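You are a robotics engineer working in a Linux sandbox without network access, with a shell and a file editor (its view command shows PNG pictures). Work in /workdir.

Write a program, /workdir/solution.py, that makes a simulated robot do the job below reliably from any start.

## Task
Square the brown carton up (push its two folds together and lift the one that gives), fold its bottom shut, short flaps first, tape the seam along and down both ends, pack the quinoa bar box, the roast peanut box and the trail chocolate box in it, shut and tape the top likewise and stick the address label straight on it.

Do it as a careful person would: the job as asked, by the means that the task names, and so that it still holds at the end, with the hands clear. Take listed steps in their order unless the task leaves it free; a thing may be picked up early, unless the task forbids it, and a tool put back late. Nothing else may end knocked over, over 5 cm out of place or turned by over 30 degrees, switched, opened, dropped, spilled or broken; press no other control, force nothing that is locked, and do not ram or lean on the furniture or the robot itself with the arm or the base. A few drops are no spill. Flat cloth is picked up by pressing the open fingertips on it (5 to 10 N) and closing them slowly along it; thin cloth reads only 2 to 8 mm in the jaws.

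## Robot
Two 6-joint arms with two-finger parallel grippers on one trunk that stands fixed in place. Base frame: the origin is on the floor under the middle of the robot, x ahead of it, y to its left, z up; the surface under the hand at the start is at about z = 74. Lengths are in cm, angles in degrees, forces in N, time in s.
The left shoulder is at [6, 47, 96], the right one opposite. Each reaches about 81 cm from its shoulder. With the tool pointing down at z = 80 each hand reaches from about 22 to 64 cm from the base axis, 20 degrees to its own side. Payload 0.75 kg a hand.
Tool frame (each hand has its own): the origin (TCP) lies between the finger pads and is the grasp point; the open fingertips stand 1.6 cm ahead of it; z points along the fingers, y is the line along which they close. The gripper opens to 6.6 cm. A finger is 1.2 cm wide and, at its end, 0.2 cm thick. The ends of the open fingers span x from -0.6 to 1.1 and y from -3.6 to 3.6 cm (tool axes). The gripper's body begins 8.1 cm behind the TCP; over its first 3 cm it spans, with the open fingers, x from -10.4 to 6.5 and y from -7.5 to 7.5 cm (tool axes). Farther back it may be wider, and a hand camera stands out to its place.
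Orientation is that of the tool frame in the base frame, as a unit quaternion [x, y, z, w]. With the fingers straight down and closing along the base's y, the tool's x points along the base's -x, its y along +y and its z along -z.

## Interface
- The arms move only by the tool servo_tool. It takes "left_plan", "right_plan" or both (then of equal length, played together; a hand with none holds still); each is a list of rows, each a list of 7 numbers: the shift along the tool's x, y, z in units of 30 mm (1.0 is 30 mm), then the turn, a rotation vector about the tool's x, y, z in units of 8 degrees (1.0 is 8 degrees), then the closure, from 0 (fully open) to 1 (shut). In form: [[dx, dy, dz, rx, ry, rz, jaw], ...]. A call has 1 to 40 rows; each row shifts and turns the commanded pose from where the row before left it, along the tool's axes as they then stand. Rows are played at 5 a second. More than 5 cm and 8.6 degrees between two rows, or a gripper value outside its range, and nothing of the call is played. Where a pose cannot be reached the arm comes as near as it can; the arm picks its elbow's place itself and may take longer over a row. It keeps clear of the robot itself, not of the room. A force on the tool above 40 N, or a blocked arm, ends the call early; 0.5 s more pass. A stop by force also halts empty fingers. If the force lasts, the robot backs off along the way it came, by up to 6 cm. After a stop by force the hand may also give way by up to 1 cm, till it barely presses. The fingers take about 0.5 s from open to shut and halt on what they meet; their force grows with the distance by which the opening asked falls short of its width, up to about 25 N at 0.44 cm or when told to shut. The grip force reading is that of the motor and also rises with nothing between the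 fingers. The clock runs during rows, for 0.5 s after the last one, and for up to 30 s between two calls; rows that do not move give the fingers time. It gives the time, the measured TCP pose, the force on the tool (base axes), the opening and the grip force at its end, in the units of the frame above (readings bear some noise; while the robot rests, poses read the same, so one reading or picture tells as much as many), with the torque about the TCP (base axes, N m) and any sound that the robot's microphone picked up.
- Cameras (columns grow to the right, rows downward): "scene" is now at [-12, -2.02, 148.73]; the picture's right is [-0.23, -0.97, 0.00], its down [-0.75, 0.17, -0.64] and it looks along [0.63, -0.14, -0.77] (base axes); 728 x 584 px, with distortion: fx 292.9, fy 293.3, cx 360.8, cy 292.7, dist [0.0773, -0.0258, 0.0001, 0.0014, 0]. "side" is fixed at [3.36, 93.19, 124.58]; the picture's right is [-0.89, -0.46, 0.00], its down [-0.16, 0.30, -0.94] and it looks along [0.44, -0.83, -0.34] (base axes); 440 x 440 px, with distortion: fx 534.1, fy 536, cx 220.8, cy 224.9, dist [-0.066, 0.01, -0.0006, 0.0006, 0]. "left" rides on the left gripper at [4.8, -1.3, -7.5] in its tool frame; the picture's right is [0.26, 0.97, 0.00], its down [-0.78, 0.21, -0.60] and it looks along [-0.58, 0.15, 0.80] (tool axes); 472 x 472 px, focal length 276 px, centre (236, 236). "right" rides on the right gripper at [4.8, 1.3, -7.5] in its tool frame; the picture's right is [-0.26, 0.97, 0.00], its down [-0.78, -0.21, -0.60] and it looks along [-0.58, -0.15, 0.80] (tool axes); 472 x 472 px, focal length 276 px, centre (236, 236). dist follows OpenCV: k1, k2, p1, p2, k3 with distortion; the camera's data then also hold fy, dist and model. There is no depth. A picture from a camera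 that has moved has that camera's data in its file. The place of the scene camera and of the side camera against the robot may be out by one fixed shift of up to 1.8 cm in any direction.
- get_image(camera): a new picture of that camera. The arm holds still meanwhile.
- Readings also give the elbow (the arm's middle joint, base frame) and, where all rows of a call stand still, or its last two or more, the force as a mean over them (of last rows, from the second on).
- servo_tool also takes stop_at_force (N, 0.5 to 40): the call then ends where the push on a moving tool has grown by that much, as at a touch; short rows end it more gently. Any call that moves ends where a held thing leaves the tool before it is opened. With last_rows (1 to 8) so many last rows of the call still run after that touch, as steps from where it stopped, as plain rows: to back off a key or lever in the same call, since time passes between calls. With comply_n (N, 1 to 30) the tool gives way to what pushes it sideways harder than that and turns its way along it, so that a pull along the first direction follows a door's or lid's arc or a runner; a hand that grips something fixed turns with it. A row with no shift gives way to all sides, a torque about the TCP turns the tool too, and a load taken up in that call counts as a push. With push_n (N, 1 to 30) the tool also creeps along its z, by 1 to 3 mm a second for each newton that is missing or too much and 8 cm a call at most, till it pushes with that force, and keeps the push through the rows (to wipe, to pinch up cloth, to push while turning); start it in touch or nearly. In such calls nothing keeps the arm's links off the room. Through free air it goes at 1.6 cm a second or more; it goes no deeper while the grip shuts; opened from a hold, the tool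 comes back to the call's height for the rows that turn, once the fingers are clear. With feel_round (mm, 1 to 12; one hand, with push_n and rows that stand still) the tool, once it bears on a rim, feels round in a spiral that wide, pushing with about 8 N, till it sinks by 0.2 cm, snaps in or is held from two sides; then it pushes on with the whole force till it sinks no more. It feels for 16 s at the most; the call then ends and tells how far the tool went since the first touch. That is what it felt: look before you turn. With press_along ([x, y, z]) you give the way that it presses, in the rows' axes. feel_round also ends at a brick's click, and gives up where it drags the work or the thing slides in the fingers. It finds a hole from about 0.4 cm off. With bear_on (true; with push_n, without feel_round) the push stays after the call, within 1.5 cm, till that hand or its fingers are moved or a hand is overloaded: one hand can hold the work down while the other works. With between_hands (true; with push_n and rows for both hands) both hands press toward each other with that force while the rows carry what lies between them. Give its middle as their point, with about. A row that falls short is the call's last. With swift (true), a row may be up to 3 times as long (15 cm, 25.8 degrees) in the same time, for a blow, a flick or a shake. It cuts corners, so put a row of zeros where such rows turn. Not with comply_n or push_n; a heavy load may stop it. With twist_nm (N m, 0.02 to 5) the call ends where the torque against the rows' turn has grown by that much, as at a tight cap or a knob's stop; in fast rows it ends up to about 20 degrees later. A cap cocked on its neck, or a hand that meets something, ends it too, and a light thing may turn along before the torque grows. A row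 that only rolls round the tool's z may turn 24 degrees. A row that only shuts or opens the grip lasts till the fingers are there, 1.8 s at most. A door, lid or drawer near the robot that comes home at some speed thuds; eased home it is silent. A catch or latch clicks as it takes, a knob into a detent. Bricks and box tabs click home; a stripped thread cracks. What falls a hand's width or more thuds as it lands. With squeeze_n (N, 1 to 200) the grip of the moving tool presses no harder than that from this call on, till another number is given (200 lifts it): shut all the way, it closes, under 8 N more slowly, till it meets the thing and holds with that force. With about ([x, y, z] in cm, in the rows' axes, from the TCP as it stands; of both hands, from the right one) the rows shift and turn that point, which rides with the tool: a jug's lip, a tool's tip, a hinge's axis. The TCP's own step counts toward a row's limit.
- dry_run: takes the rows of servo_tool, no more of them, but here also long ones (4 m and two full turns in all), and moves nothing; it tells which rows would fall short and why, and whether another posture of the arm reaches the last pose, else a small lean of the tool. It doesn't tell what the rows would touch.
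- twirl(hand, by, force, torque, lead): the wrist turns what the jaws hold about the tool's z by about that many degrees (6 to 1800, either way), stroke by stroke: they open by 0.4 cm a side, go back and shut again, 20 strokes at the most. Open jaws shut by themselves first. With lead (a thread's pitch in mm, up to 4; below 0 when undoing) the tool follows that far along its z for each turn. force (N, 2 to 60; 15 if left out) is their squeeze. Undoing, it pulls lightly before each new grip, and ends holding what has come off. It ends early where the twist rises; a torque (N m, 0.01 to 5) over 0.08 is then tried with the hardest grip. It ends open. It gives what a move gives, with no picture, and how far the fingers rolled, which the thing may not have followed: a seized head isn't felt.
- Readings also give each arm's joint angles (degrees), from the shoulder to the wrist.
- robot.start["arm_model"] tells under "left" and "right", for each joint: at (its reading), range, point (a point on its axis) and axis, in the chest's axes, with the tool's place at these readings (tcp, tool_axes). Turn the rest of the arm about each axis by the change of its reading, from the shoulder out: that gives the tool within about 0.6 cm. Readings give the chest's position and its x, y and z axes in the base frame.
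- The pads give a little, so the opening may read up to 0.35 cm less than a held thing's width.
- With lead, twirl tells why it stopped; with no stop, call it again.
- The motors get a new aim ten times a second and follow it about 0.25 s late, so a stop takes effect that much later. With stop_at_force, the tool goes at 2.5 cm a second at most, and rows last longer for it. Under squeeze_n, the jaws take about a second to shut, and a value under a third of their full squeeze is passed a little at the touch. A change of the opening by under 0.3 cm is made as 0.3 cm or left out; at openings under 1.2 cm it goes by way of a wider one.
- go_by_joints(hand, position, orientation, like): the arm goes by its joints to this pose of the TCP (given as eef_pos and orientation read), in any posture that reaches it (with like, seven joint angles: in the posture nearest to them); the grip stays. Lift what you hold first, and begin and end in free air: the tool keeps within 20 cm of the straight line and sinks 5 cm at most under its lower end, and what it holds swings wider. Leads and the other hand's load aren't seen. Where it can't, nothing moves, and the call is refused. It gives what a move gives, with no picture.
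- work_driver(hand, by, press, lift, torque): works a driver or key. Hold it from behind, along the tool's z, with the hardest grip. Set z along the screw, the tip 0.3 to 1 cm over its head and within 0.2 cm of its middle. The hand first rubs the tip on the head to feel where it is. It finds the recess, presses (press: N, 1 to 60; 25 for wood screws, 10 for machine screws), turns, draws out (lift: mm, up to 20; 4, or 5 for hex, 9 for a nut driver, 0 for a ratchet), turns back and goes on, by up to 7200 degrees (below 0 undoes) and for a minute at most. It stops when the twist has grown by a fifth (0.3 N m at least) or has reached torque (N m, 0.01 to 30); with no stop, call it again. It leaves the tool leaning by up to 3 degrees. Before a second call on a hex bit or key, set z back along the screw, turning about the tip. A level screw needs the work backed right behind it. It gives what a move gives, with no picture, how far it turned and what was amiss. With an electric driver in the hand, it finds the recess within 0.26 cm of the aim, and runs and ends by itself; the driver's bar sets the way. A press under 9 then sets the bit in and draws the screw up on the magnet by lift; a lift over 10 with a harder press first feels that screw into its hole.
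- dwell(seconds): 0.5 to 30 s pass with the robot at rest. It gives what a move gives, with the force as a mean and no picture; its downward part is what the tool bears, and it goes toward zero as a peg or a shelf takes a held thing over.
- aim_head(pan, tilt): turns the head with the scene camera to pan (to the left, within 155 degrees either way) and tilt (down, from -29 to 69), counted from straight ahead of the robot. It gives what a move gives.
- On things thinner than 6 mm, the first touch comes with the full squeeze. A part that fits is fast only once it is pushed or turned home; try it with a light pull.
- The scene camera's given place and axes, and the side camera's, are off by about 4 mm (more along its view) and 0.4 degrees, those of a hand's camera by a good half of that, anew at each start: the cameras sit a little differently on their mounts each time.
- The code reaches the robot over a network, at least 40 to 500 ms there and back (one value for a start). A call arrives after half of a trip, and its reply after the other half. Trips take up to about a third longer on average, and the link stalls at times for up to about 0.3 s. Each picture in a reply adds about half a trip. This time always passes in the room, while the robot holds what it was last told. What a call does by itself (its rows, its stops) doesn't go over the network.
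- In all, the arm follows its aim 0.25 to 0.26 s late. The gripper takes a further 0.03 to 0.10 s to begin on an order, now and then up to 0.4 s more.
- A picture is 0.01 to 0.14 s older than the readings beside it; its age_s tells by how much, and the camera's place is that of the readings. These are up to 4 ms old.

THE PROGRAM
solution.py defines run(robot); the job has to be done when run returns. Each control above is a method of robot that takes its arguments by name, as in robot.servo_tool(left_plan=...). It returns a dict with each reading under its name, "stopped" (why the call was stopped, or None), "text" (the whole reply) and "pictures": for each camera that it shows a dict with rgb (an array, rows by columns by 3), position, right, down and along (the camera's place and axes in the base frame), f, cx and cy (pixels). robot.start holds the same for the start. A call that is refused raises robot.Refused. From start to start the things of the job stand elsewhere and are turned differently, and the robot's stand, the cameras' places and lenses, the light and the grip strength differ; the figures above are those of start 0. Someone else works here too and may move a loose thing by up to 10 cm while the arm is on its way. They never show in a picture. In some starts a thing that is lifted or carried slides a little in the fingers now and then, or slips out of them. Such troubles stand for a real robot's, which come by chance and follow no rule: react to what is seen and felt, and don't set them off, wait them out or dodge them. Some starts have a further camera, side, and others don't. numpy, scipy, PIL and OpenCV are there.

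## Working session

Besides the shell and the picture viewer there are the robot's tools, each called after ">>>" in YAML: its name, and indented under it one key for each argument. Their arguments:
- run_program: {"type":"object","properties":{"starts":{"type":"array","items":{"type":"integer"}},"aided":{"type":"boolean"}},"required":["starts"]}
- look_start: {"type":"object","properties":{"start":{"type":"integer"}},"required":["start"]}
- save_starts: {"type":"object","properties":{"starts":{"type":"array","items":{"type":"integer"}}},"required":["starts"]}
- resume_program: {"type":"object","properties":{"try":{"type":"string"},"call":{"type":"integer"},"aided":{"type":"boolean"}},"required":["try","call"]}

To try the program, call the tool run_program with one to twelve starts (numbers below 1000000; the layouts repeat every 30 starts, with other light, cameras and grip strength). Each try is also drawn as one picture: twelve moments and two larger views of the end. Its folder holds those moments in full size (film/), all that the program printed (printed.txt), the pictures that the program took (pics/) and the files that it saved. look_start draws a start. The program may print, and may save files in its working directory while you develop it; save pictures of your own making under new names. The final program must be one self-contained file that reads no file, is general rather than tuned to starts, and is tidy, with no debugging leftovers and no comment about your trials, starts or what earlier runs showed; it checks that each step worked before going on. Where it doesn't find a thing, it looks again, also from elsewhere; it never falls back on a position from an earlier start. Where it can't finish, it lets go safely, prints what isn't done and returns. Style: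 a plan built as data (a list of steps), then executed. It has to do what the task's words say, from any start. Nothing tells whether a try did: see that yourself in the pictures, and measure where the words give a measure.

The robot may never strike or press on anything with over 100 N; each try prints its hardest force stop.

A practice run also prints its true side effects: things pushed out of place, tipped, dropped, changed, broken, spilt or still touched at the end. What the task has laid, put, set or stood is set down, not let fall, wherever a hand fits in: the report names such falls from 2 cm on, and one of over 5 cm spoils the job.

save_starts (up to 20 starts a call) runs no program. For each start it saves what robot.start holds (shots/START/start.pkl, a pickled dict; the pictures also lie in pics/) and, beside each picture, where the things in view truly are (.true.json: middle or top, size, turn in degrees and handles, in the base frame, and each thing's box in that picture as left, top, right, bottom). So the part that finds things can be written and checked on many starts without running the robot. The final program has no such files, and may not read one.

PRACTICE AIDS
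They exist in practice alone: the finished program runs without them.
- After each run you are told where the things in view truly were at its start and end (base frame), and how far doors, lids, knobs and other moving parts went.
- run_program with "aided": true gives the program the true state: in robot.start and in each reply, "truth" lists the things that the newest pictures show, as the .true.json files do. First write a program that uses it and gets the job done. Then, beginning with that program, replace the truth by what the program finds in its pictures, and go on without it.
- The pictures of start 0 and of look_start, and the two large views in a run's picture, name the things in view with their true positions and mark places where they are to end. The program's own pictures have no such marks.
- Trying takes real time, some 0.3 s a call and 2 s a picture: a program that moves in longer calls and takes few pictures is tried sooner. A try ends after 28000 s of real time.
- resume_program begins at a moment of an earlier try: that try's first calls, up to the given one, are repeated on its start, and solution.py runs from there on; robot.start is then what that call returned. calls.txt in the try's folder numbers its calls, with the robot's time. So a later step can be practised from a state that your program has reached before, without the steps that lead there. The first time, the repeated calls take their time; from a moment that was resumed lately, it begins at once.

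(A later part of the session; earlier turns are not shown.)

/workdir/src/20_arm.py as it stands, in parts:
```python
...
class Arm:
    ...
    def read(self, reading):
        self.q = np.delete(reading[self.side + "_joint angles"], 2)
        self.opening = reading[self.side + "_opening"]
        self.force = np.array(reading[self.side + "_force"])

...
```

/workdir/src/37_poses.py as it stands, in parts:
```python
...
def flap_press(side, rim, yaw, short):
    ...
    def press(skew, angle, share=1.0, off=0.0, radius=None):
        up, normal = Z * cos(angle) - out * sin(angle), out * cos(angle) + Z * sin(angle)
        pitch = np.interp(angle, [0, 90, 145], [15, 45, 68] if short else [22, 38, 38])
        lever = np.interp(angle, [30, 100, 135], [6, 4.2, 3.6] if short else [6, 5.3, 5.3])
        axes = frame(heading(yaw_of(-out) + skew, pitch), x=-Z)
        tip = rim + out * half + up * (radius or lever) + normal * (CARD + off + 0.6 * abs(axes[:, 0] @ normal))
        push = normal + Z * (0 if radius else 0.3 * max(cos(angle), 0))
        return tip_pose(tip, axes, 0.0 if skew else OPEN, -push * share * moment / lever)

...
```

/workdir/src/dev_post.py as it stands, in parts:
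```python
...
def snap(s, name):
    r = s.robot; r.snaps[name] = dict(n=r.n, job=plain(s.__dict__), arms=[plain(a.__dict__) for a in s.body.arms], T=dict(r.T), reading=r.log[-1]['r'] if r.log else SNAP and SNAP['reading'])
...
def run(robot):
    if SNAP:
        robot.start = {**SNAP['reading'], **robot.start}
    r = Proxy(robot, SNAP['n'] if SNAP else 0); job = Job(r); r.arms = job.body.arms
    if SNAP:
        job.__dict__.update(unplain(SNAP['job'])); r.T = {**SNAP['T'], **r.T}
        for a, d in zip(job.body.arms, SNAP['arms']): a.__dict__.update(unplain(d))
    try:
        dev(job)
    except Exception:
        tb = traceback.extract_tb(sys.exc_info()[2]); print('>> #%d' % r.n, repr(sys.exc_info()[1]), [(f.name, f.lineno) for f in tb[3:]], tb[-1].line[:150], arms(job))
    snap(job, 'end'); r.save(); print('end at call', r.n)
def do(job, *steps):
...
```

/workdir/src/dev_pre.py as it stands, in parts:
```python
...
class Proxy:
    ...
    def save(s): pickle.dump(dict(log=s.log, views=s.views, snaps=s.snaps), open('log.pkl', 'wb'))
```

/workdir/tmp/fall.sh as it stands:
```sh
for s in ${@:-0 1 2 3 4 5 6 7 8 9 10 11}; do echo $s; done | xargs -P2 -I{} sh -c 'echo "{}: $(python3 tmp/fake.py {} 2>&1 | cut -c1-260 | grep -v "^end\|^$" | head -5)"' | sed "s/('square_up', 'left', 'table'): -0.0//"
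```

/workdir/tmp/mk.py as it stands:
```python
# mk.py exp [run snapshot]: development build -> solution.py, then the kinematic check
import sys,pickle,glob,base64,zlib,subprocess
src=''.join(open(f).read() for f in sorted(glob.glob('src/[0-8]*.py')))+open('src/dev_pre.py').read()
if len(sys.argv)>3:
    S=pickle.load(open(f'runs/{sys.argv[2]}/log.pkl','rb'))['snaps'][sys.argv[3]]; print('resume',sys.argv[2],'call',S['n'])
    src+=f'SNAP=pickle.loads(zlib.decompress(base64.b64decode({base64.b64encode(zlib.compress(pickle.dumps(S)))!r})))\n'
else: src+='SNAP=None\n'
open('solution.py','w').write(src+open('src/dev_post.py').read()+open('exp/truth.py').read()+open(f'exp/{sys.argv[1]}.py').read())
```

```bash
cd /workdir && sed -i 's/return tip_pose(tip, axes, 0.0 if skew else OPEN, -push/return tip_pose(tip, axes, OPEN if short else 0.0, -push/' src/37_poses.py && python3 - <<'E'
s=open('src/dev_post.py').read()
s=s.replace("    snap(job, 'end'); r.save(); print('end at call', r.n)","    snap(job, 'end'); r.save(); print('end at call', r.n, r.step); print('\\n'.join(['.' * 99] * 0))")
open('src/dev_post.py','w').write(s)
E
python3 tmp/mk.py all; sh tmp/fall.sh
```

```text
0: -- stick_label+ from call 509 kinematics ok
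    {, ('turn_over+', 'right', 'platform'): 0.3}
1: -- stick_label+ from call 522 kinematics ok
    {, ('take_label+', 'left', 'feeder'): 0.9}
2: -- stick_label+ from call 507 kinematics ok
    {}
3: -- stick_label+ from call 506 kinematics ok
    {, ('take_label+', 'left', 'feeder'): 0.9}
4: -- stick_label+ from call 508 kinematics ok
    {, ('take_label+', 'left', 'feeder'): 1.0}
5: -- stick_label+ from call 517 kinematics ok
    {, ('turn_over+', 'right', 'platform'): 0.3, ('take_label+', 'left', 'feeder'): 0.9}
6: -- stick_label+ from call 515 kinematics ok
    {, ('turn_over+', 'right', 'platform'): 0.3}
7: -- stick_label+ from call 508 kinematics ok
    {}
8: -- stick_label+ from call 501 kinematics ok
    {}
9: -- stick_label+ from call 512 kinematics ok
    {, ('turn_over+', 'right', 'platform'): 0.3}
10: -- stick_label+ from call 507 kinematics ok
    {}
11: -- stick_label+ from call 507 kinematics ok
    {}
```

>>> run_program:
  starts: [0,1,7]
  aided: true

```text
start 0: the program ran to its end; ended at 241 s after 102 calls; force stops 0; side effects: none; picture: runs/058_start0/film.png
truly, at the start (base frame, cm): brown carton middle [43.7, -30.6, 74.2], turned -99.0 degrees; quinoa bar box middle [35.8, -8.7, 75.9], turned -24.0 degrees; brown carton inside top [39.3, -29.9, 81.8], turned -99.0 degrees; roast peanut box middle [36.1, 1.1, 76.0], turned 1.0 degrees; trail chocolate box middle [47.6, -3.7, 75.5], turned -84.0 degrees; address label middle [59.8, -2.3, 81.5], turned -124.0 degrees; brown carton left bottom flap middle [35.9, -25.8, 74.8], turned to 0.0 degrees (shut 90.0, open 0.0); brown carton front bottom flap middle [35.0, -29.2, 74.2], turned to 0.0 degrees (shut 90.0, open 0.0); brown carton left wall middle [44.3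, -27.1, 74.8], turned to 2.0 degrees (shut 90.0, open 0.0); brown carton back bottom flap middle [32.7, -44.0, 75.1], turned to 0.0 degrees (shut 90.0, open 0.0); brown carton back wall middle [41.4, -45.4, 75.1], turned to 178.0 degrees (shut 90.0, open 0.0); brown carton left top flap middle [52.7, -28.4, 74.8], turned to 0.0 degrees (shut 90.0, open 0.0); brown carton front top flap middle [52.5, -31.9, 74.2], turned to 0.0 degrees (shut 90.0, open 0.0); brown carton back top flap middle [50.2, -46.7, 75.1], turned to 0.0 degrees (shut 90.0, open 0.0)
truly, at the end (base frame, cm): brown carton middle [38.1, -16.3, 74.2], turned -104.0 degrees; quinoa bar box middle [40.9, 17.7, 75.9], turned -90.0 degrees; brown carton inside top [33.7, -15.2, 81.8], turned -104.0 degrees; roast peanut box middle [31.2, 17.5, 76.0], turned -91.0 degrees; trail chocolate box middle [50.5, 17.9, 75.5], turned -90.0 degrees; address label middle [59.8, -2.3, 81.5], turned -124.0 degrees; red tape gun middle [52.6, -70.8, 76.9], turned -12.0 degrees; brown carton right wall middle [33.5, -34.3, 74.4], turned to 2.0 degrees (shut 90.0, open 0.0); brown carton right top flap middle [41.7, -36.3, 74.4], turned to -0.0 degrees (shut 90.0, open 0.0); brown carton back wall middle [34.4, -30.8, 75.1], turned to 178.0 degrees (shut 90.0, open 0.0); brown carton back top flap middle [43.0, -33.0, 75.1], turned to 0.0 degrees (shut 90.0, open 0.0); brown carton back bottom flap middle [25.8, -28.6, 75.1], turned to 0.0 degrees (shut 90.0, open 0.0)
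truly, parts that move: brown carton left bottom flap turns from 90 (shut) to 0 (open) degrees: 0 at the start, 0 to 0 on the way, 0 at the end; brown carton front bottom flap turns from 90 (shut) to 0 (open) degrees: 0 at the start, 0 to 0.1 on the way, 0.1 at the end; brown carton left wall turns from 90 (shut) to 0 (open) degrees: 2 at the start, 2 to 2 on the way, 2 at the end; brown carton back bottom flap turns from 90 (shut) to 0 (open) degrees: 0 at the start, 0 to 0 on the way, 0 at the end; brown carton back wall turns from 90 (shut) to 0 (open) degrees: 178 at the start, 178 to 178 on the way, 178 at the end; brown carton left top flap turns from 90 (shut) to 0 (open) degrees: 0 at the start, 0 to 0 on the way, 0 at the end; brown carton front top flap turns from 90 (shut) to 0 (open) degrees: 0 at the start, 0 to 0 on the way, 0 at the end; brown carton back top flap turns from 90 (shut) to 0 (open) degrees: 0 at the start, 0 to 0 on the way, 0 at the end
-- calibrate from call 0
-- take_stock from call 28
-- set_aside_roast_0 from call 28
-- set_aside_quinoa_1 from call 39
-- set_aside_trail_2 from call 50
-- draw_flat from call 67
flat [43.7, -30.6, 74.2] -99.0
flat [37.6, -15.9, 74.2] -106.0
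flat [38.0, -16.5, 74.2] -104.0
flat [38.0, -16.4, 74.2] -104.0
flat [38.0, -16.4, 74.2] -105.0
>> #102 Trouble('the flat carton could not be moved into place') [('draw_flat', 675)] raise Trouble("the flat carton could not be moved into place") L tip[ 29.7  44.  102.5] lag[ 0.3  0.  -0.1] F[2. 0. 0.] R tip[ 29.9 -62.2 102.3] lag[0.1 0.2 0.1] F[-2.  0. -2.]
end at call 102 draw_flat

start 1: the program ran to its end; ended at 305 s after 139 calls; force stops 0; side effects: parcel back is still touched; picture: runs/058_start1/film.png
truly, at the start (base frame, cm): brown carton middle [50.9, -31.5, 74.2], turned -96.0 degrees; quinoa bar box middle [40.4, -8.8, 75.9], turned -3.0 degrees; brown carton inside top [46.5, -31.1, 81.8], turned -96.0 degrees; roast peanut box middle [41.1, 1.8, 76.0], turned 18.0 degrees; trail chocolate box middle [50.7, -6.0, 75.5], turned -93.0 degrees; address label middle [60.7, -4.8, 81.5], turned -82.0 degrees; brown carton back bottom flap middle [40.5, -45.5, 75.1], turned to 0.0 degrees (shut 90.0, open 0.0); brown carton back wall middle [49.3, -46.4, 75.1], turned to 178.0 degrees (shut 90.0, open 0.0); brown carton front bottom flap middle [42.1, -30.6, 74.2], turned to 0.0 degrees (shut 90.0, open 0.0); brown carton left bottom flap middle [42.8, -27.1, 74.8], turned to 0.0 degrees (shut 90.0, open 0.0); brown carton right bottom flap middle [40.5, -49.0, 74.4], turned to -0.0 degrees (shut 90.0, open 0.0); brown carton left wall middle [51.3, -28.1, 74.8], turned to 2.0 degrees (shut 90.0, open 0.0); brown carton back top flap middle [58.1, -47.4, 75.1], turned to 0.0 degrees (shut 90.0, open 0.0); brown carton front top flap middle [59.7, -32.5, 74.2], turned to 0.0 degrees (shut 90.0, open 0.0); brown carton left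 top flap middle [59.7, -29.0, 74.8], turned to 0.0 degrees (shut 90.0, open 0.0); red tape gun middle [58.7, -69.9, 76.9], turned 14.0 degrees
truly, at the end (base frame, cm): brown carton middle [41.2, -10.1, 74.2], turned -92.0 degrees; quinoa bar box middle [47.5, 18.4, 75.9], turned -90.0 degrees; brown carton inside top [36.7, -9.9, 81.8], turned -92.0 degrees; roast peanut box middle [37.9, 18.3, 76.0], turned -90.0 degrees; trail chocolate box middle [57.0, 17.8, 75.5], turned -90.0 degrees; address label middle [60.8, -5.0, 81.5], turned -80.0 degrees; brown carton right top flap middle [48.9, -28.9, 75.5], turned to -0.0 degrees (shut 90.0, open 0.0); brown carton back top flap middle [49.4, -25.2, 77.2], turned to 0.0 degrees (shut 90.0, open 0.0); brown carton left top flap middle [49.8, -6.8, 75.9], turned to -0.0 degrees (shut 90.0, open 0.0); brown carton front top flap middle [50.0, -10.5, 74.2], turned to 0.1 degrees (shut 90.0, open 0.0); brown carton right wall middle [40.4, -28.5, 75.5], turned to 10.3 degrees (shut 90.0, open 0.0); brown carton back wall middle [40.5, -24.9, 77.2], turned to 169.7 degrees (shut 90.0, open 0.0); brown carton left wall middle [41.3, -6.5, 75.9], turned to 10.3 degrees (shut 90.0, open 0.0); label feeder middle [63.3, -4.6, 77.7], turned -80.0 degrees; brown carton right bottom flap middle [31.9, -28.2, 75.5], turned to -0.0 degrees (shut 90.0, open 0.0); brown carton left bottom flap middle [32.8, -6.1, 75.9], turned to -0.0 degrees (shut 90.0, open 0.0)
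truly, parts that move: brown carton back bottom flap turns from 90 (shut) to 0 (open) degrees: 0 at the start, 0 to 0 on the way, 0 at the end; brown carton back wall turns from 90 (shut) to 0 (open) degrees: 178 at the start, 96.2 to 178 on the way, 169.7 at the end; brown carton front bottom flap turns from 90 (shut) to 0 (open) degrees: 0 at the start, 0 to 0 on the way, 0 at the end; brown carton left bottom flap turns from 90 (shut) to 0 (open) degrees: 0 at the start, 0 to 0 on the way, -0 at the end; brown carton right bottom flap turns from 90 (shut) to 0 (open) degrees: -0 at the start, -0 to -0 on the way, -0 at the end; brown carton left wall turns from 90 (shut) to 0 (open) degrees: 2 at the start, 2 to 83.8 on the way, 10.3 at the end; brown carton back top flap turns from 90 (shut) to 0 (open) degrees: 0 at the start, 0 to 0 on the way, 0 at the end; brown carton front top flap turns from 90 (shut) to 0 (open) degrees: 0 at the start, 0 to 0.1 on the way, 0.1 at the end
]
0.21822612474861103
#90 a35 [40.8, -16.3, 74.2] -91.0 0 {'left wall': 37.3} L tip[40.7 -5.6 75.5] lag[ 0.3  0.9 -0.9] F[ 2. 11. -2.] R tip[ 40.3 -39.   83.3] lag[ 0.1 -0.6 -0.4] F[  3. -11.   2.]
2.2710041518960793
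#92 a85 [40.9, -16.4, 74.2] -91.0 0 {'left wall': 83.8} L tip[40.9 -4.8 74.7] lag[ 0.1  0.1 -0.2] F[-0.  3.  9.] R tip[ 40.5 -28.8  89.4] lag[ 0.1 -0.  -0.1] F[-1. -4.  3.]
#95 top [40.9, -12.1, 74.2] -91.0 0 {'left wall': 26.8} L tip[ 40.4 -12.2  87.7] lag[ 0.5 -0.4  2.5] F[0. 0. 1.] R tip[ 40.3 -28.5  89.4] lag[ 0.2 -0.4 -0.1] F[-1.  0. -0.]
#97 handed [40.9, -12.1, 74.2] -91.0 0 {'left wall': 26.8} L tip[ 40.5 -12.1  87.7] lag[ 0.4 -0.4  2.5] F[0. 0. 2.] R tip[ 40.3 -32.   93. ] lag[-0.  -0.  -0.2] F[-0. -0. -3.]
#99 a135 [40.9, -12.1, 74.2] -91.0 0 {'left wall': 26.8} L tip[40.5  0.2 83.7] lag[ 0.6 -0.5  2.2] F[ 4. -3. -2.] R tip[ 40.3 -32.   93. ] lag[ 0.  -0.  -0.1] F[ 1.  1. -3.]
#102 back [40.9, -12.1, 74.2] -91.0 0 {'left wall': 26.8} L tip[ 41.  -11.4  92. ] lag[-0.2 -0.1  0.3] F[-1.  1. -1.] R tip[ 40.3 -32.   93.1] lag[-0.  -0.  -0.2] F[ 0.  0. -2.]
#104 rest [40.9, -12.1, 74.2] -91.0 0 {'left wall': 26.8} L tip[ 29.9  44.  102.8] lag[ 0.1 -0.  -0.4] F[ 1.  0. -1.] R tip[ 29.8 -62.  102.6] lag[ 0.2 -0.  -0.2] F[-2.  1. -1.]
-- stand_up from call 104
grips [(array([ 1. , -0.2,  0.1]), array([-0.2, -0.8,  0.5])), (array([-1. , -0.2,  0.1]), array([ 0.2, -0.8,  0.5]))]
#108 held [41.2, -10.7, 74.2] -92.0 0 {'left wall': 19.9} L tip[36.4 -8.3 82.2] lag[ 1.2  1.  -0.3] F[-1.  1.  0.] R tip[ 36.9 -29.6  81.9] lag[ 0.4 -0.6 -0.1] F[ 2. -1. -2.]
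#110 mid [41.2, -10.7, 74.2] -92.0 0 {'left wall': 19.9} L tip[37.9 -4.8 90.4] lag[1.4 0.8 0.4] F[ 1. -1. -2.] R tip[ 38.7 -26.2  91.1] lag[ 0.4 -0.7 -0.2] F[-0.  0. -3.]
#112 down [41.2, -10.7, 74.2] -92.0 0 {'left wall': 19.9} L tip[42.6  0.3 89.8] lag[ 1.3  1.2 -0. ] F[-4.  2.  2.] R tip[ 43.1 -20.5  90.1] lag[ 0.8 -1.  -0.3] F[-3. -0.  1.]
-- fold_True from call 114
#129 down [41.2, -10.7, 74.2] -92.0 0 {'left wall': 12.4} L tip[49.1 -6.3 81.8] lag[-0.  -0.2  0.4] F[ 3. -2. -3.] R tip[ 48.4 -25.3  78.6] lag[0.  0.3 0. ] F[ 1.  0. -2.]
#132 let [41.2, -10.7, 74.2] -92.0 0 {'left wall': 12.4} 
>> #139 Trouble('the left arm cannot reach that far') [('fold', 858), ('insist', 253), ('move', 241)] raise Trouble(f"the {arm.side} arm cannot reach that far") L tip[ 49.  -11.1  82. ] lag[-0.1 -0.2  0.3] F[-5.  4.  2.] R tip[ 48.5 -29.7  78.3] lag[-0.3  0.2  0.1] F[-1.  0.  1.]
end at call 139 fold_True

start 7: the program ran to its end; ended at 555 s after 245 calls; force stops 0; side effects: parcel left is still touched; picture: runs/058_start7/film.png
truly, at the start (base frame, cm): brown carton middle [48.3, -17.0, 74.2], turned -77.0 degrees; quinoa bar box middle [39.9, 2.4, 75.9], turned -1.0 degrees; brown carton inside top [43.9, -18.0, 81.8], turned -77.0 degrees; roast peanut box middle [40.9, 11.2, 76.0], turned 28.0 degrees; trail chocolate box middle [53.7, 6.4, 75.5], turned -91.0 degrees; address label middle [65.1, 8.6, 81.5], turned -127.0 degrees; brown carton left bottom flap middle [39.2, -15.5, 74.8], turned to 0.0 degrees (shut 90.0, open 0.0); brown carton front bottom flap middle [39.6, -19.0, 74.2], turned to 0.0 degrees (shut 90.0, open 0.0); brown carton left wall middle [47.5, -13.6, 74.8], turned to 2.0 degrees (shut 90.0, open 0.0);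 brown carton back bottom flap middle [42.9, -33.6, 75.1], turned to 0.0 degrees (shut 90.0, open 0.0); brown carton left top flap middle [55.8, -11.7, 74.8], turned to 0.0 degrees (shut 90.0, open 0.0); brown carton back wall middle [51.5, -31.7, 75.1], turned to 178.0 degrees (shut 90.0, open 0.0); brown carton front top flap middle [56.9, -15.1, 74.2], turned to 0.0 degrees (shut 90.0, open 0.0); brown carton right bottom flap middle [44.0, -36.9, 74.4], turned to -0.0 degrees (shut 90.0, open 0.0); brown carton right wall middle [52.3, -35.1, 74.4], turned to 2.0 degrees (shut 90.0, open 0.0); label feeder middle [67.2, 7.0, 77.7], turned -127.0 degrees
truly, at the end (base frame, cm): brown carton middle [28.3, 4.2, 86.1], turned -7.0 degrees; quinoa bar box middle [47.3, 27.9, 75.9], turned -90.0 degrees; brown carton inside top [28.4, 11.8, 90.6], turned -7.0 degrees; roast peanut box middle [37.6, 27.7, 76.0], turned -89.0 degrees; trail chocolate box middle [56.9, 27.8, 75.5], turned -90.0 degrees; address label middle [65.1, 8.6, 81.5], turned -127.0 degrees; brown carton back wall middle [29.4, 19.5, 86.3], turned to 87.6 degrees (shut 90.0, open 0.0); brown carton back bottom flap middle [28.0, 15.7, 91.2], turned to 89.9 degrees (shut 90.0, open 0.0); brown carton right bottom flap middle [35.2, 10.8, 92.2], turned to 89.7 degrees (shut 90.0, open 0.0); brown carton left bottom flap middle [20.8, 12.9, 89.4], turned to 89.7 degrees (shut 90.0, open 0.0); brown carton back top flap middle [31.1, 19.5, 77.6], turned to -0.4 degrees (shut 90.0, open 0.0); brown carton right wall middle [39.8, 10.6, 88.3], turned to 92.4 degrees (shut 90.0, open 0.0); brown carton front bottom flap middle [27.8, 8.0, 91.1], turned to 89.9 degrees (shut 90.0, open 0.0); brown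 carton left wall middle [18.0, 13.2, 84.1], turned to 92.4 degrees (shut 90.0, open 0.0); red tape gun middle [57.6, -48.5, 76.9], turned 14.0 degrees; brown carton left top flap middle [19.6, 13.2, 75.7], turned to -0.0 degrees (shut 90.0, open 0.0)
truly, parts that move: brown carton left bottom flap turns from 90 (shut) to 0 (open) degrees: 0 at the start, 0 to 146.5 on the way, 89.7 at the end; brown carton front bottom flap turns from 90 (shut) to 0 (open) degrees: 0 at the start, -1.2 to 90.3 on the way, 89.9 at the end; brown carton left wall turns from 90 (shut) to 0 (open) degrees: 2 at the start, 2 to 135 on the way, 92.4 at the end; brown carton back bottom flap turns from 90 (shut) to 0 (open) degrees: 0 at the start, -1.1 to 90.3 on the way, 89.9 at the end; brown carton left top flap turns from 90 (shut) to 0 (open) degrees: 0 at the start, 0 to 0 on the way, -0 at the end; brown carton back wall turns from 90 (shut) to 0 (open) degrees: 178 at the start, 45 to 178 on the way, 87.6 at the end; brown carton front top flap turns from 90 (shut) to 0 (open) degrees: 0 at the start, -0.5 to 3.8 on the way, -0.1 at the end; brown carton right bottom flap turns from 90 (shut) to 0 (open) degrees: -0 at the start, -0 to 140.1 on the way, 89.7 at the end
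7.7, 'rightB': 84.6} 
#185 down [36.1, -17.7, 86.6] -45.0 90 {'leftB': 88.6, 'frontB': 30.6, 'left wall': 90.1, 'backB': 49.5, 'frontT': 3.8, 'rightB': 86.8} L tip[ 44.5 -10.   95.8] lag[-0.3  0.  -0.1] F[ 0. 10.  3.] R tip[ 37.3 -16.8  94.8] lag[-0.  -0.  -0.2] F[-1. -1. -2.]
#188 let [36.3, -17.6, 86.6] -45.0 90 {'leftB': 88.6, 'frontB': 23.3, 'left wall': 90.3, 'backB': 26.5, 'rightB': 84.7} 
#198 both [36.4, -17.4, 86.6] -44.0 90 {'leftB': 90.1, 'frontB': 90.3, 'left wall': 89.7, 'backB': 88.6, 'rightB': 90.0} L tip[ 41.3 -12.2  92.5] lag[ 1.9  1.2 -0.1] F[-9.  7.  6.] R tip[ 40.1 -13.6  92.6] lag[ 0.1 -0.3 -0.2] F[-2. -2.  6.]
#202 folded [39.7, -15.5, 86.6] -41.0 90 {'leftB': 88.6, 'frontB': 53.0, 'left wall': 89.3, 'backB': 51.6, 'rightB': 87.5} 
-- take_gun from call 202
-- tape_4.2 from call 210
pivot 10.688352904018569
#219 up [39.6, -15.7, 86.6] -41.0 90 [90.3, 90.3] piv -1 lag [-0.1 -0.   0.4] [11.  2. -1.] L [0.1 0.1 0.1] rip
#221 corner [39.6, -15.7, 86.6] -41.0 90 [90.3, 90.3] piv -1 lag [-0.4  2.2  2.4] [ 2. -2. -3.] L [0.1 0.1 0.1] rip
#223 top [39.5, -15.8, 86.6] -41.0 90 [90.3, 90.3] piv -4 lag [-2.6  4.1  2.3] [14. -2. -2.] L [0.2 0.2 0.1] 
#227 edge [25.8, -1.3, 85.9] -39.0 86 [90.1, 90.1] piv -4 lag [-0.9  1.3  1.7] [  2. -10.  -6.] L [ 0.4 -1.1  5.1] snap
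#229 round [26.0, -1.0, 86.0] -38.0 86 [90.0, 90.0] piv -4 lag [-1.2  0.7 -1.1] [2. 7. 0.] L [ 0.4 -1.1  5.1] 
#231 down [26.4, -1.1, 86.3] -38.0 88 [90.1, 90.0] piv -4 lag [-5.1  3.9 -1.5] [ 1.  1. -3.] L [ 0.4 -1.1  5.1] 
#233 cut [26.5, 0.0, 86.2] -33.0 88 [90.0, 90.0] piv -3 lag [-2.8  1.6 -1.3] [ 4. -8. -3.] L [ 0.4 -1.1  5.1] 
#238 taped [28.3, 4.2, 86.1] -7.0 89 [90.0, 89.9] piv -3 lag [-0.1 -0.3  0.1] [ 4. -2. -5.] L [ 0.4  0.  -0. ] 
-- put_gun from call 238
#244 gun [28.3, 4.2, 86.1] -7.0 89 {'leftB': 89.7, 'frontB': 89.9, 'left wall': 92.4, 'backB': 89.9, 'rightB': 89.7} L tip[ 29.6  44.  102.4] lag[ 0.4  0.  -0. ] F[3. 0. 1.] R tip[ 29.8 -62.  102.1] lag[ 0.2 -0.   0.3] F[-0. -1.  0.]
{'name': 'red tape gun', 'centre': [57.6, -48.5, 76.9], 'size': [30.7, 12.5, 5.8], 'yaw': 14.0, 'tilt': 0, 'foot_top_z': [74.0, 79.8], 'handles': [[48.9, -52.4, 76.9]]}
-- far_look from call 244
>> #245 Trouble('the right arm cannot reach that far') [('far_look', 1131), ('go', 262), ('move', 241)] raise Trouble(f"the {arm.side} arm cannot reach that far") L tip[ 29.6  44.  102.4] lag[ 0.4  0.  -0. ] F[3. 0. 1.] R tip[ 29.8 -62.  102.1] lag[0. 0. 0.] F[-0. -1.  0.]
end at call 245 far_look
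```

```bash
cd /workdir; cut -c1-210 runs/058_start1/printed.txt | head -16; echo; cut -c1-230 runs/058_start7/printed.txt | sed -n 6,48p
```

```text
-- calibrate from call 0
-- take_stock from call 28
-- set_aside_roast_0 from call 28
-- set_aside_quinoa_1 from call 39
-- set_aside_trail_2 from call 56
-- draw_flat from call 73
flat [50.9, -31.5, 74.2] -96.0
flat [40.8, -16.0, 74.2] -91.0
-- square_up from call 81
flat [40.8, -16.0, 74.2] -91.0
#86 pinch [40.7, -16.1, 74.2] -91.0 0 {} L tip[40.6 -5.4 75.2] lag[ 0.4  0.7 -0.6] F[-0. 10. -0.] R tip[ 40.1 -41.9  74.8] lag[ 0.3 -0.3 -0. ] F[  2. -12.   2.]
#88 a28 [40.8, -16.0, 76.2] -91.0 10 {} L tip[40.7 -5.4 75.2] lag[ 0.3  0.7 -0.7] F[ 0. 13. -0.] R tip[ 40.4 -41.2  81.5] lag[ 0.   0.7 -0.1] F[  3. -16.  -1.]
0.21822612474861103
#90 a35 [40.8, -16.3, 74.2] -91.0 0 {'left wall': 37.3} L tip[40.7 -5.6 75.5] lag[ 0.3  0.9 -0.9] F[ 2. 11. -2.] R tip[ 40.3 -39.   83.3] lag[ 0.1 -0.6 -0.4] F[  3. -11.   2.]
2.2710041518960793
#92 a85 [40.9, -16.4, 74.2] -91.0 0 {'left wall': 83.8} L tip[40.9 -4.8 74.7] lag[ 0.1  0.1 -0.2] F[-0.  3.  9.] R tip[ 40.5 -28.8  89.4] lag[ 0.1 -0.  -0.1] F[-1. -4.  3.]

-- draw_flat from call 67
flat [48.3, -17.0, 74.2] -77.0
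flat [40.8, -11.3, 74.2] -91.0
-- square_up from call 75
flat [40.8, -11.3, 74.2] -91.0
#80 pinch [40.7, -11.3, 74.2] -91.0 0 {} L tip[40.9 -0.4 74.9] lag[ 0.1  0.4 -0.3] F[-0. 12. -0.] R tip[ 40.1 -37.4  74.7] lag[ 0.3 -0.2  0. ] F[  1. -11.  -1.]
#82 a28 [40.6, -11.1, 76.2] -92.0 10 {} L tip[41.  -0.5 75. ] lag[ 0.   0.5 -0.4] F[ 1. 15.  1.] R tip[ 40.3 -36.7  81.4] lag[ 0.1  0.9 -0. ] F[  2. -17.  -1.]
0.15419636769877343
#84 a35 [40.7, -11.4, 74.2] -91.0 0 {'left wall': 38.4} L tip[41.  -0.6 75.1] lag[ 0.   0.6 -0.5] F[ 2. 15.  2.] R tip[ 40.1 -34.4  83.5] lag[ 0.3 -0.5 -0.5] F[  2. -12.   5.]
2.154141763579638
#86 a85 [40.8, -11.6, 74.2] -91.0 0 {'left wall': 84.9} L tip[41.   0.1 74.7] lag[-0.  -0.1 -0.1] F[-0.  4.  4.] R tip[ 40.4 -24.2  89.4] lag[ 0.2  0.  -0.2] F[-2. -3.  9.]
#89 top [40.8, -11.5, 74.2] -91.0 0 {'left wall': 85.1} L tip[41.  -7.8 90.2] lag[-0.2 -0.1 -0. ] F[-2.  1. 15.] R tip[ 40.5 -24.1  89.5] lag[ 0.1 -0.1 -0.2] F[-3. -5.  8.]
#91 handed [40.8, -11.5, 74.2] -91.0 0 {'left wall': 83.2} L tip[41.1 -7.9 90.2] lag[-0.2 -0.   0. ] F[ 1. -2. 15.] R tip[ 40.1 -27.7  93. ] lag[ 0.3  0.  -0.1] F[ 1.  1. -3.]
#93 a135 [40.5, -12.8, 76.2] -92.0 10 {'left wall': 135.0} L tip[41.1  4.8 84.8] lag[-0.  -0.5  1.1] F[ 2. -1.  2.] R tip[ 40.1 -27.7  93.1] lag[ 0.3  0.1 -0.1] F[ 1.  1. -3.]
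#96 back [40.2, -14.2, 74.2] -93.0 0 {'left wall': 92.2} L tip[41.3 -6.7 91.9] lag[-0.4 -0.1  0.4] F[ 0. -1. -1.] R tip[ 40.1 -27.7  93.1] lag[ 0.3  0.1 -0.1] F[ 2.  0. -2.]
#98 rest [40.2, -14.2, 74.2] -93.0 0 {'left wall': 92.2} L tip[ 29.7  44.  102.5] lag[ 0.3 -0.  -0.1] F[ 1. -0. -1.] R tip[ 29.9 -61.9 102.2] lag[ 0.1 -0.1  0.2] F[-2.  1. -2.]
-- stand_up from call 98
grips [(array([ 1. , -0.2,  0.1]), array([-0.2, -0.8,  0.5])), (array([-1. , -0.2,  0.1]), array([ 0.2, -0.8,  0.5]))]
#102 held [40.2, -14.2, 74.2] -93.0 0 {'left wall': 90.8} L tip[37.5 -2.4 82.1] lag[ 0.1  0.1 -0.2] F[-1.  7.  1.] R tip[ 36.4 -25.3  82. ] lag[-0.   0.1 -0.1] F[ 2. -5. -4.]
#104 mid [35.7, -12.4, 83.0] -91.0 43 {'left wall': 88.7} L tip[38.6 -0.9 90.6] lag[0.6 0.1 0.2] F[-0.  3. -3.] R tip[ 38.5 -23.8  91.2] lag[ 0.   0.  -0.2] F[-0. -5. -2.]
#106 down [35.5, -9.9, 88.4] -88.0 98 {'left wall': 86.5, 'backT': 10.6} L tip[43.5  1.3 90.4] lag[ 0.5  0.1 -0.6] F[-4.  7.  4.] R tip[ 44.1 -21.6  90.2] lag[-0.1  0.1 -0.4] F[-3. -5.  4.]
-- fold_True from call 108
#123 down [36.0, -10.2, 86.7] -88.0 90 {'left wall': 89.1, 'rightB': 105.6} L tip[43.8  1.5 94.4] lag[-0.2 -0.1  0.2] F[ 3. -2. -2.] R tip[ 43.9 -17.1  91.2] lag[-0.   0.  -0.2] F[-3. -0.  5.]
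#126 let [35.9, -10.2, 86.6] -88.0 90 {'left wall': 88.7, 'rightB': 63.5} 
#139 down [35.8, -10.3, 86.8] -87.0 90 {'leftB': 108.1, 'left wall': 87.4, 'rightB': 63.4} L tip[43.6 -3.1 90.9] lag[ 0.  -0.2  0.1] F[-4.  2.  6.] R tip[ 44.2 -21.7  90.8] lag[-0.2  0.   0. ] F[-0. -0.  2.]
#142 let [35.8, -10.3, 86.6] -87.0 90 {'leftB': 65.3, 'left wall': 87.4, 'rightB': 63.4} 
#152 both [35.8, -10.7, 86.6] -87.0 90 {'leftB': 143.5, 'left wall': 86.4, 'rightB': 139.4} L tip[43.9 -2.2 89.6] lag[-0.2  0.2 -0.4] F[-5.  4.  6.] R tip[ 44.  -18.6  89.1] lag[-0.1  0.3  0. ] F[-4.  2.  3.]
#156 folded [35.8, -10.8, 86.6] -87.0 90 {'leftB': 91.4, 'left wall': 87.4, 'rightB': 88.8} 
-- swing_taping_136 from call 156
#161 pinched [35.7, -10.8, 86.6] -87.0 90 {'leftB': 91.2, 'left wall': 87.4, 'rightB': 88.6} L tip[ 29.5  43.8 102.5] lag[ 0.5  0.2 -0.1] F[ 3. -0.  1.] R tip[ 35.7 -11.   94.6] lag[ 0.1 -0.1  0.2] F[1. 2. 4.]
0.27
#166 swung [36.1, -17.6, 86.6] -45.0 90 {'leftB': 88.6, 'left wall': 87.4, 'rightB': 84.5} 
-- fold_False from call 166
#175 down [36.7, -17.1, 86.6] -45.0 90 {'leftB': 88.6, 'frontB': 44.7, 'left wall': 87.8, 'backB': 6.4, 'rightB': 84.7, 'backT': 4.0} L tip[47.9 -6.6 95.1] lag[-0.4 -0.1 -0.5] F[-0.  4. -1.] R tip[ 39.4 -14.7  96.1] lag[-0.  -0.1 
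#178 let [36.6, -17.3, 86.6] -45.0 90 {'leftB': 88.6, 'frontB': 23.3, 'left wall': 87.7, 'rightB': 84.6} 
#185 down [36.1, -17.7, 86.6] -45.0 90 {'leftB': 88.6, 'frontB': 30.6, 'left wall': 90.1, 'backB': 49.5, 'frontT': 3.8, 'rightB': 86.8} L tip[ 44.5 -10.   95.8] lag[-0.3  0.  -0.1] F[ 0. 10.  3.] R tip[ 37.3 -16.8  94.8] lag[-0.  
#188 let [36.3, -17.6, 86.6] -45.0 90 {'leftB': 88.6, 'frontB': 23.3, 'left wall': 90.3, 'backB': 26.5, 'rightB': 84.7} 
#198 both [36.4, -17.4, 86.6] -44.0 90 {'leftB': 90.1, 'frontB': 90.3, 'left wall': 89.7, 'backB': 88.6, 'rightB': 90.0} L tip[ 41.3 -12.2  92.5] lag[ 1.9  1.2 -0.1] F[-9.  7.  6.] R tip[ 40.1 -13.6  92.6] lag[ 0.1 -0.3 -0.2] F[-2
#202 folded [39.7, -15.5, 86.6] -41.0 90 {'leftB': 88.6, 'frontB': 53.0, 'left wall': 89.3, 'backB': 51.6, 'rightB': 87.5} 
-- take_gun from call 202
-- tape_4.2 from call 210
pivot 10.688352904018569
#219 up [39.6, -15.7, 86.6] -41.0 90 [90.3, 90.3] piv -1 lag [-0.1 -0.   0.4] [11.  2. -1.] L [0.1 0.1 0.1] rip
```

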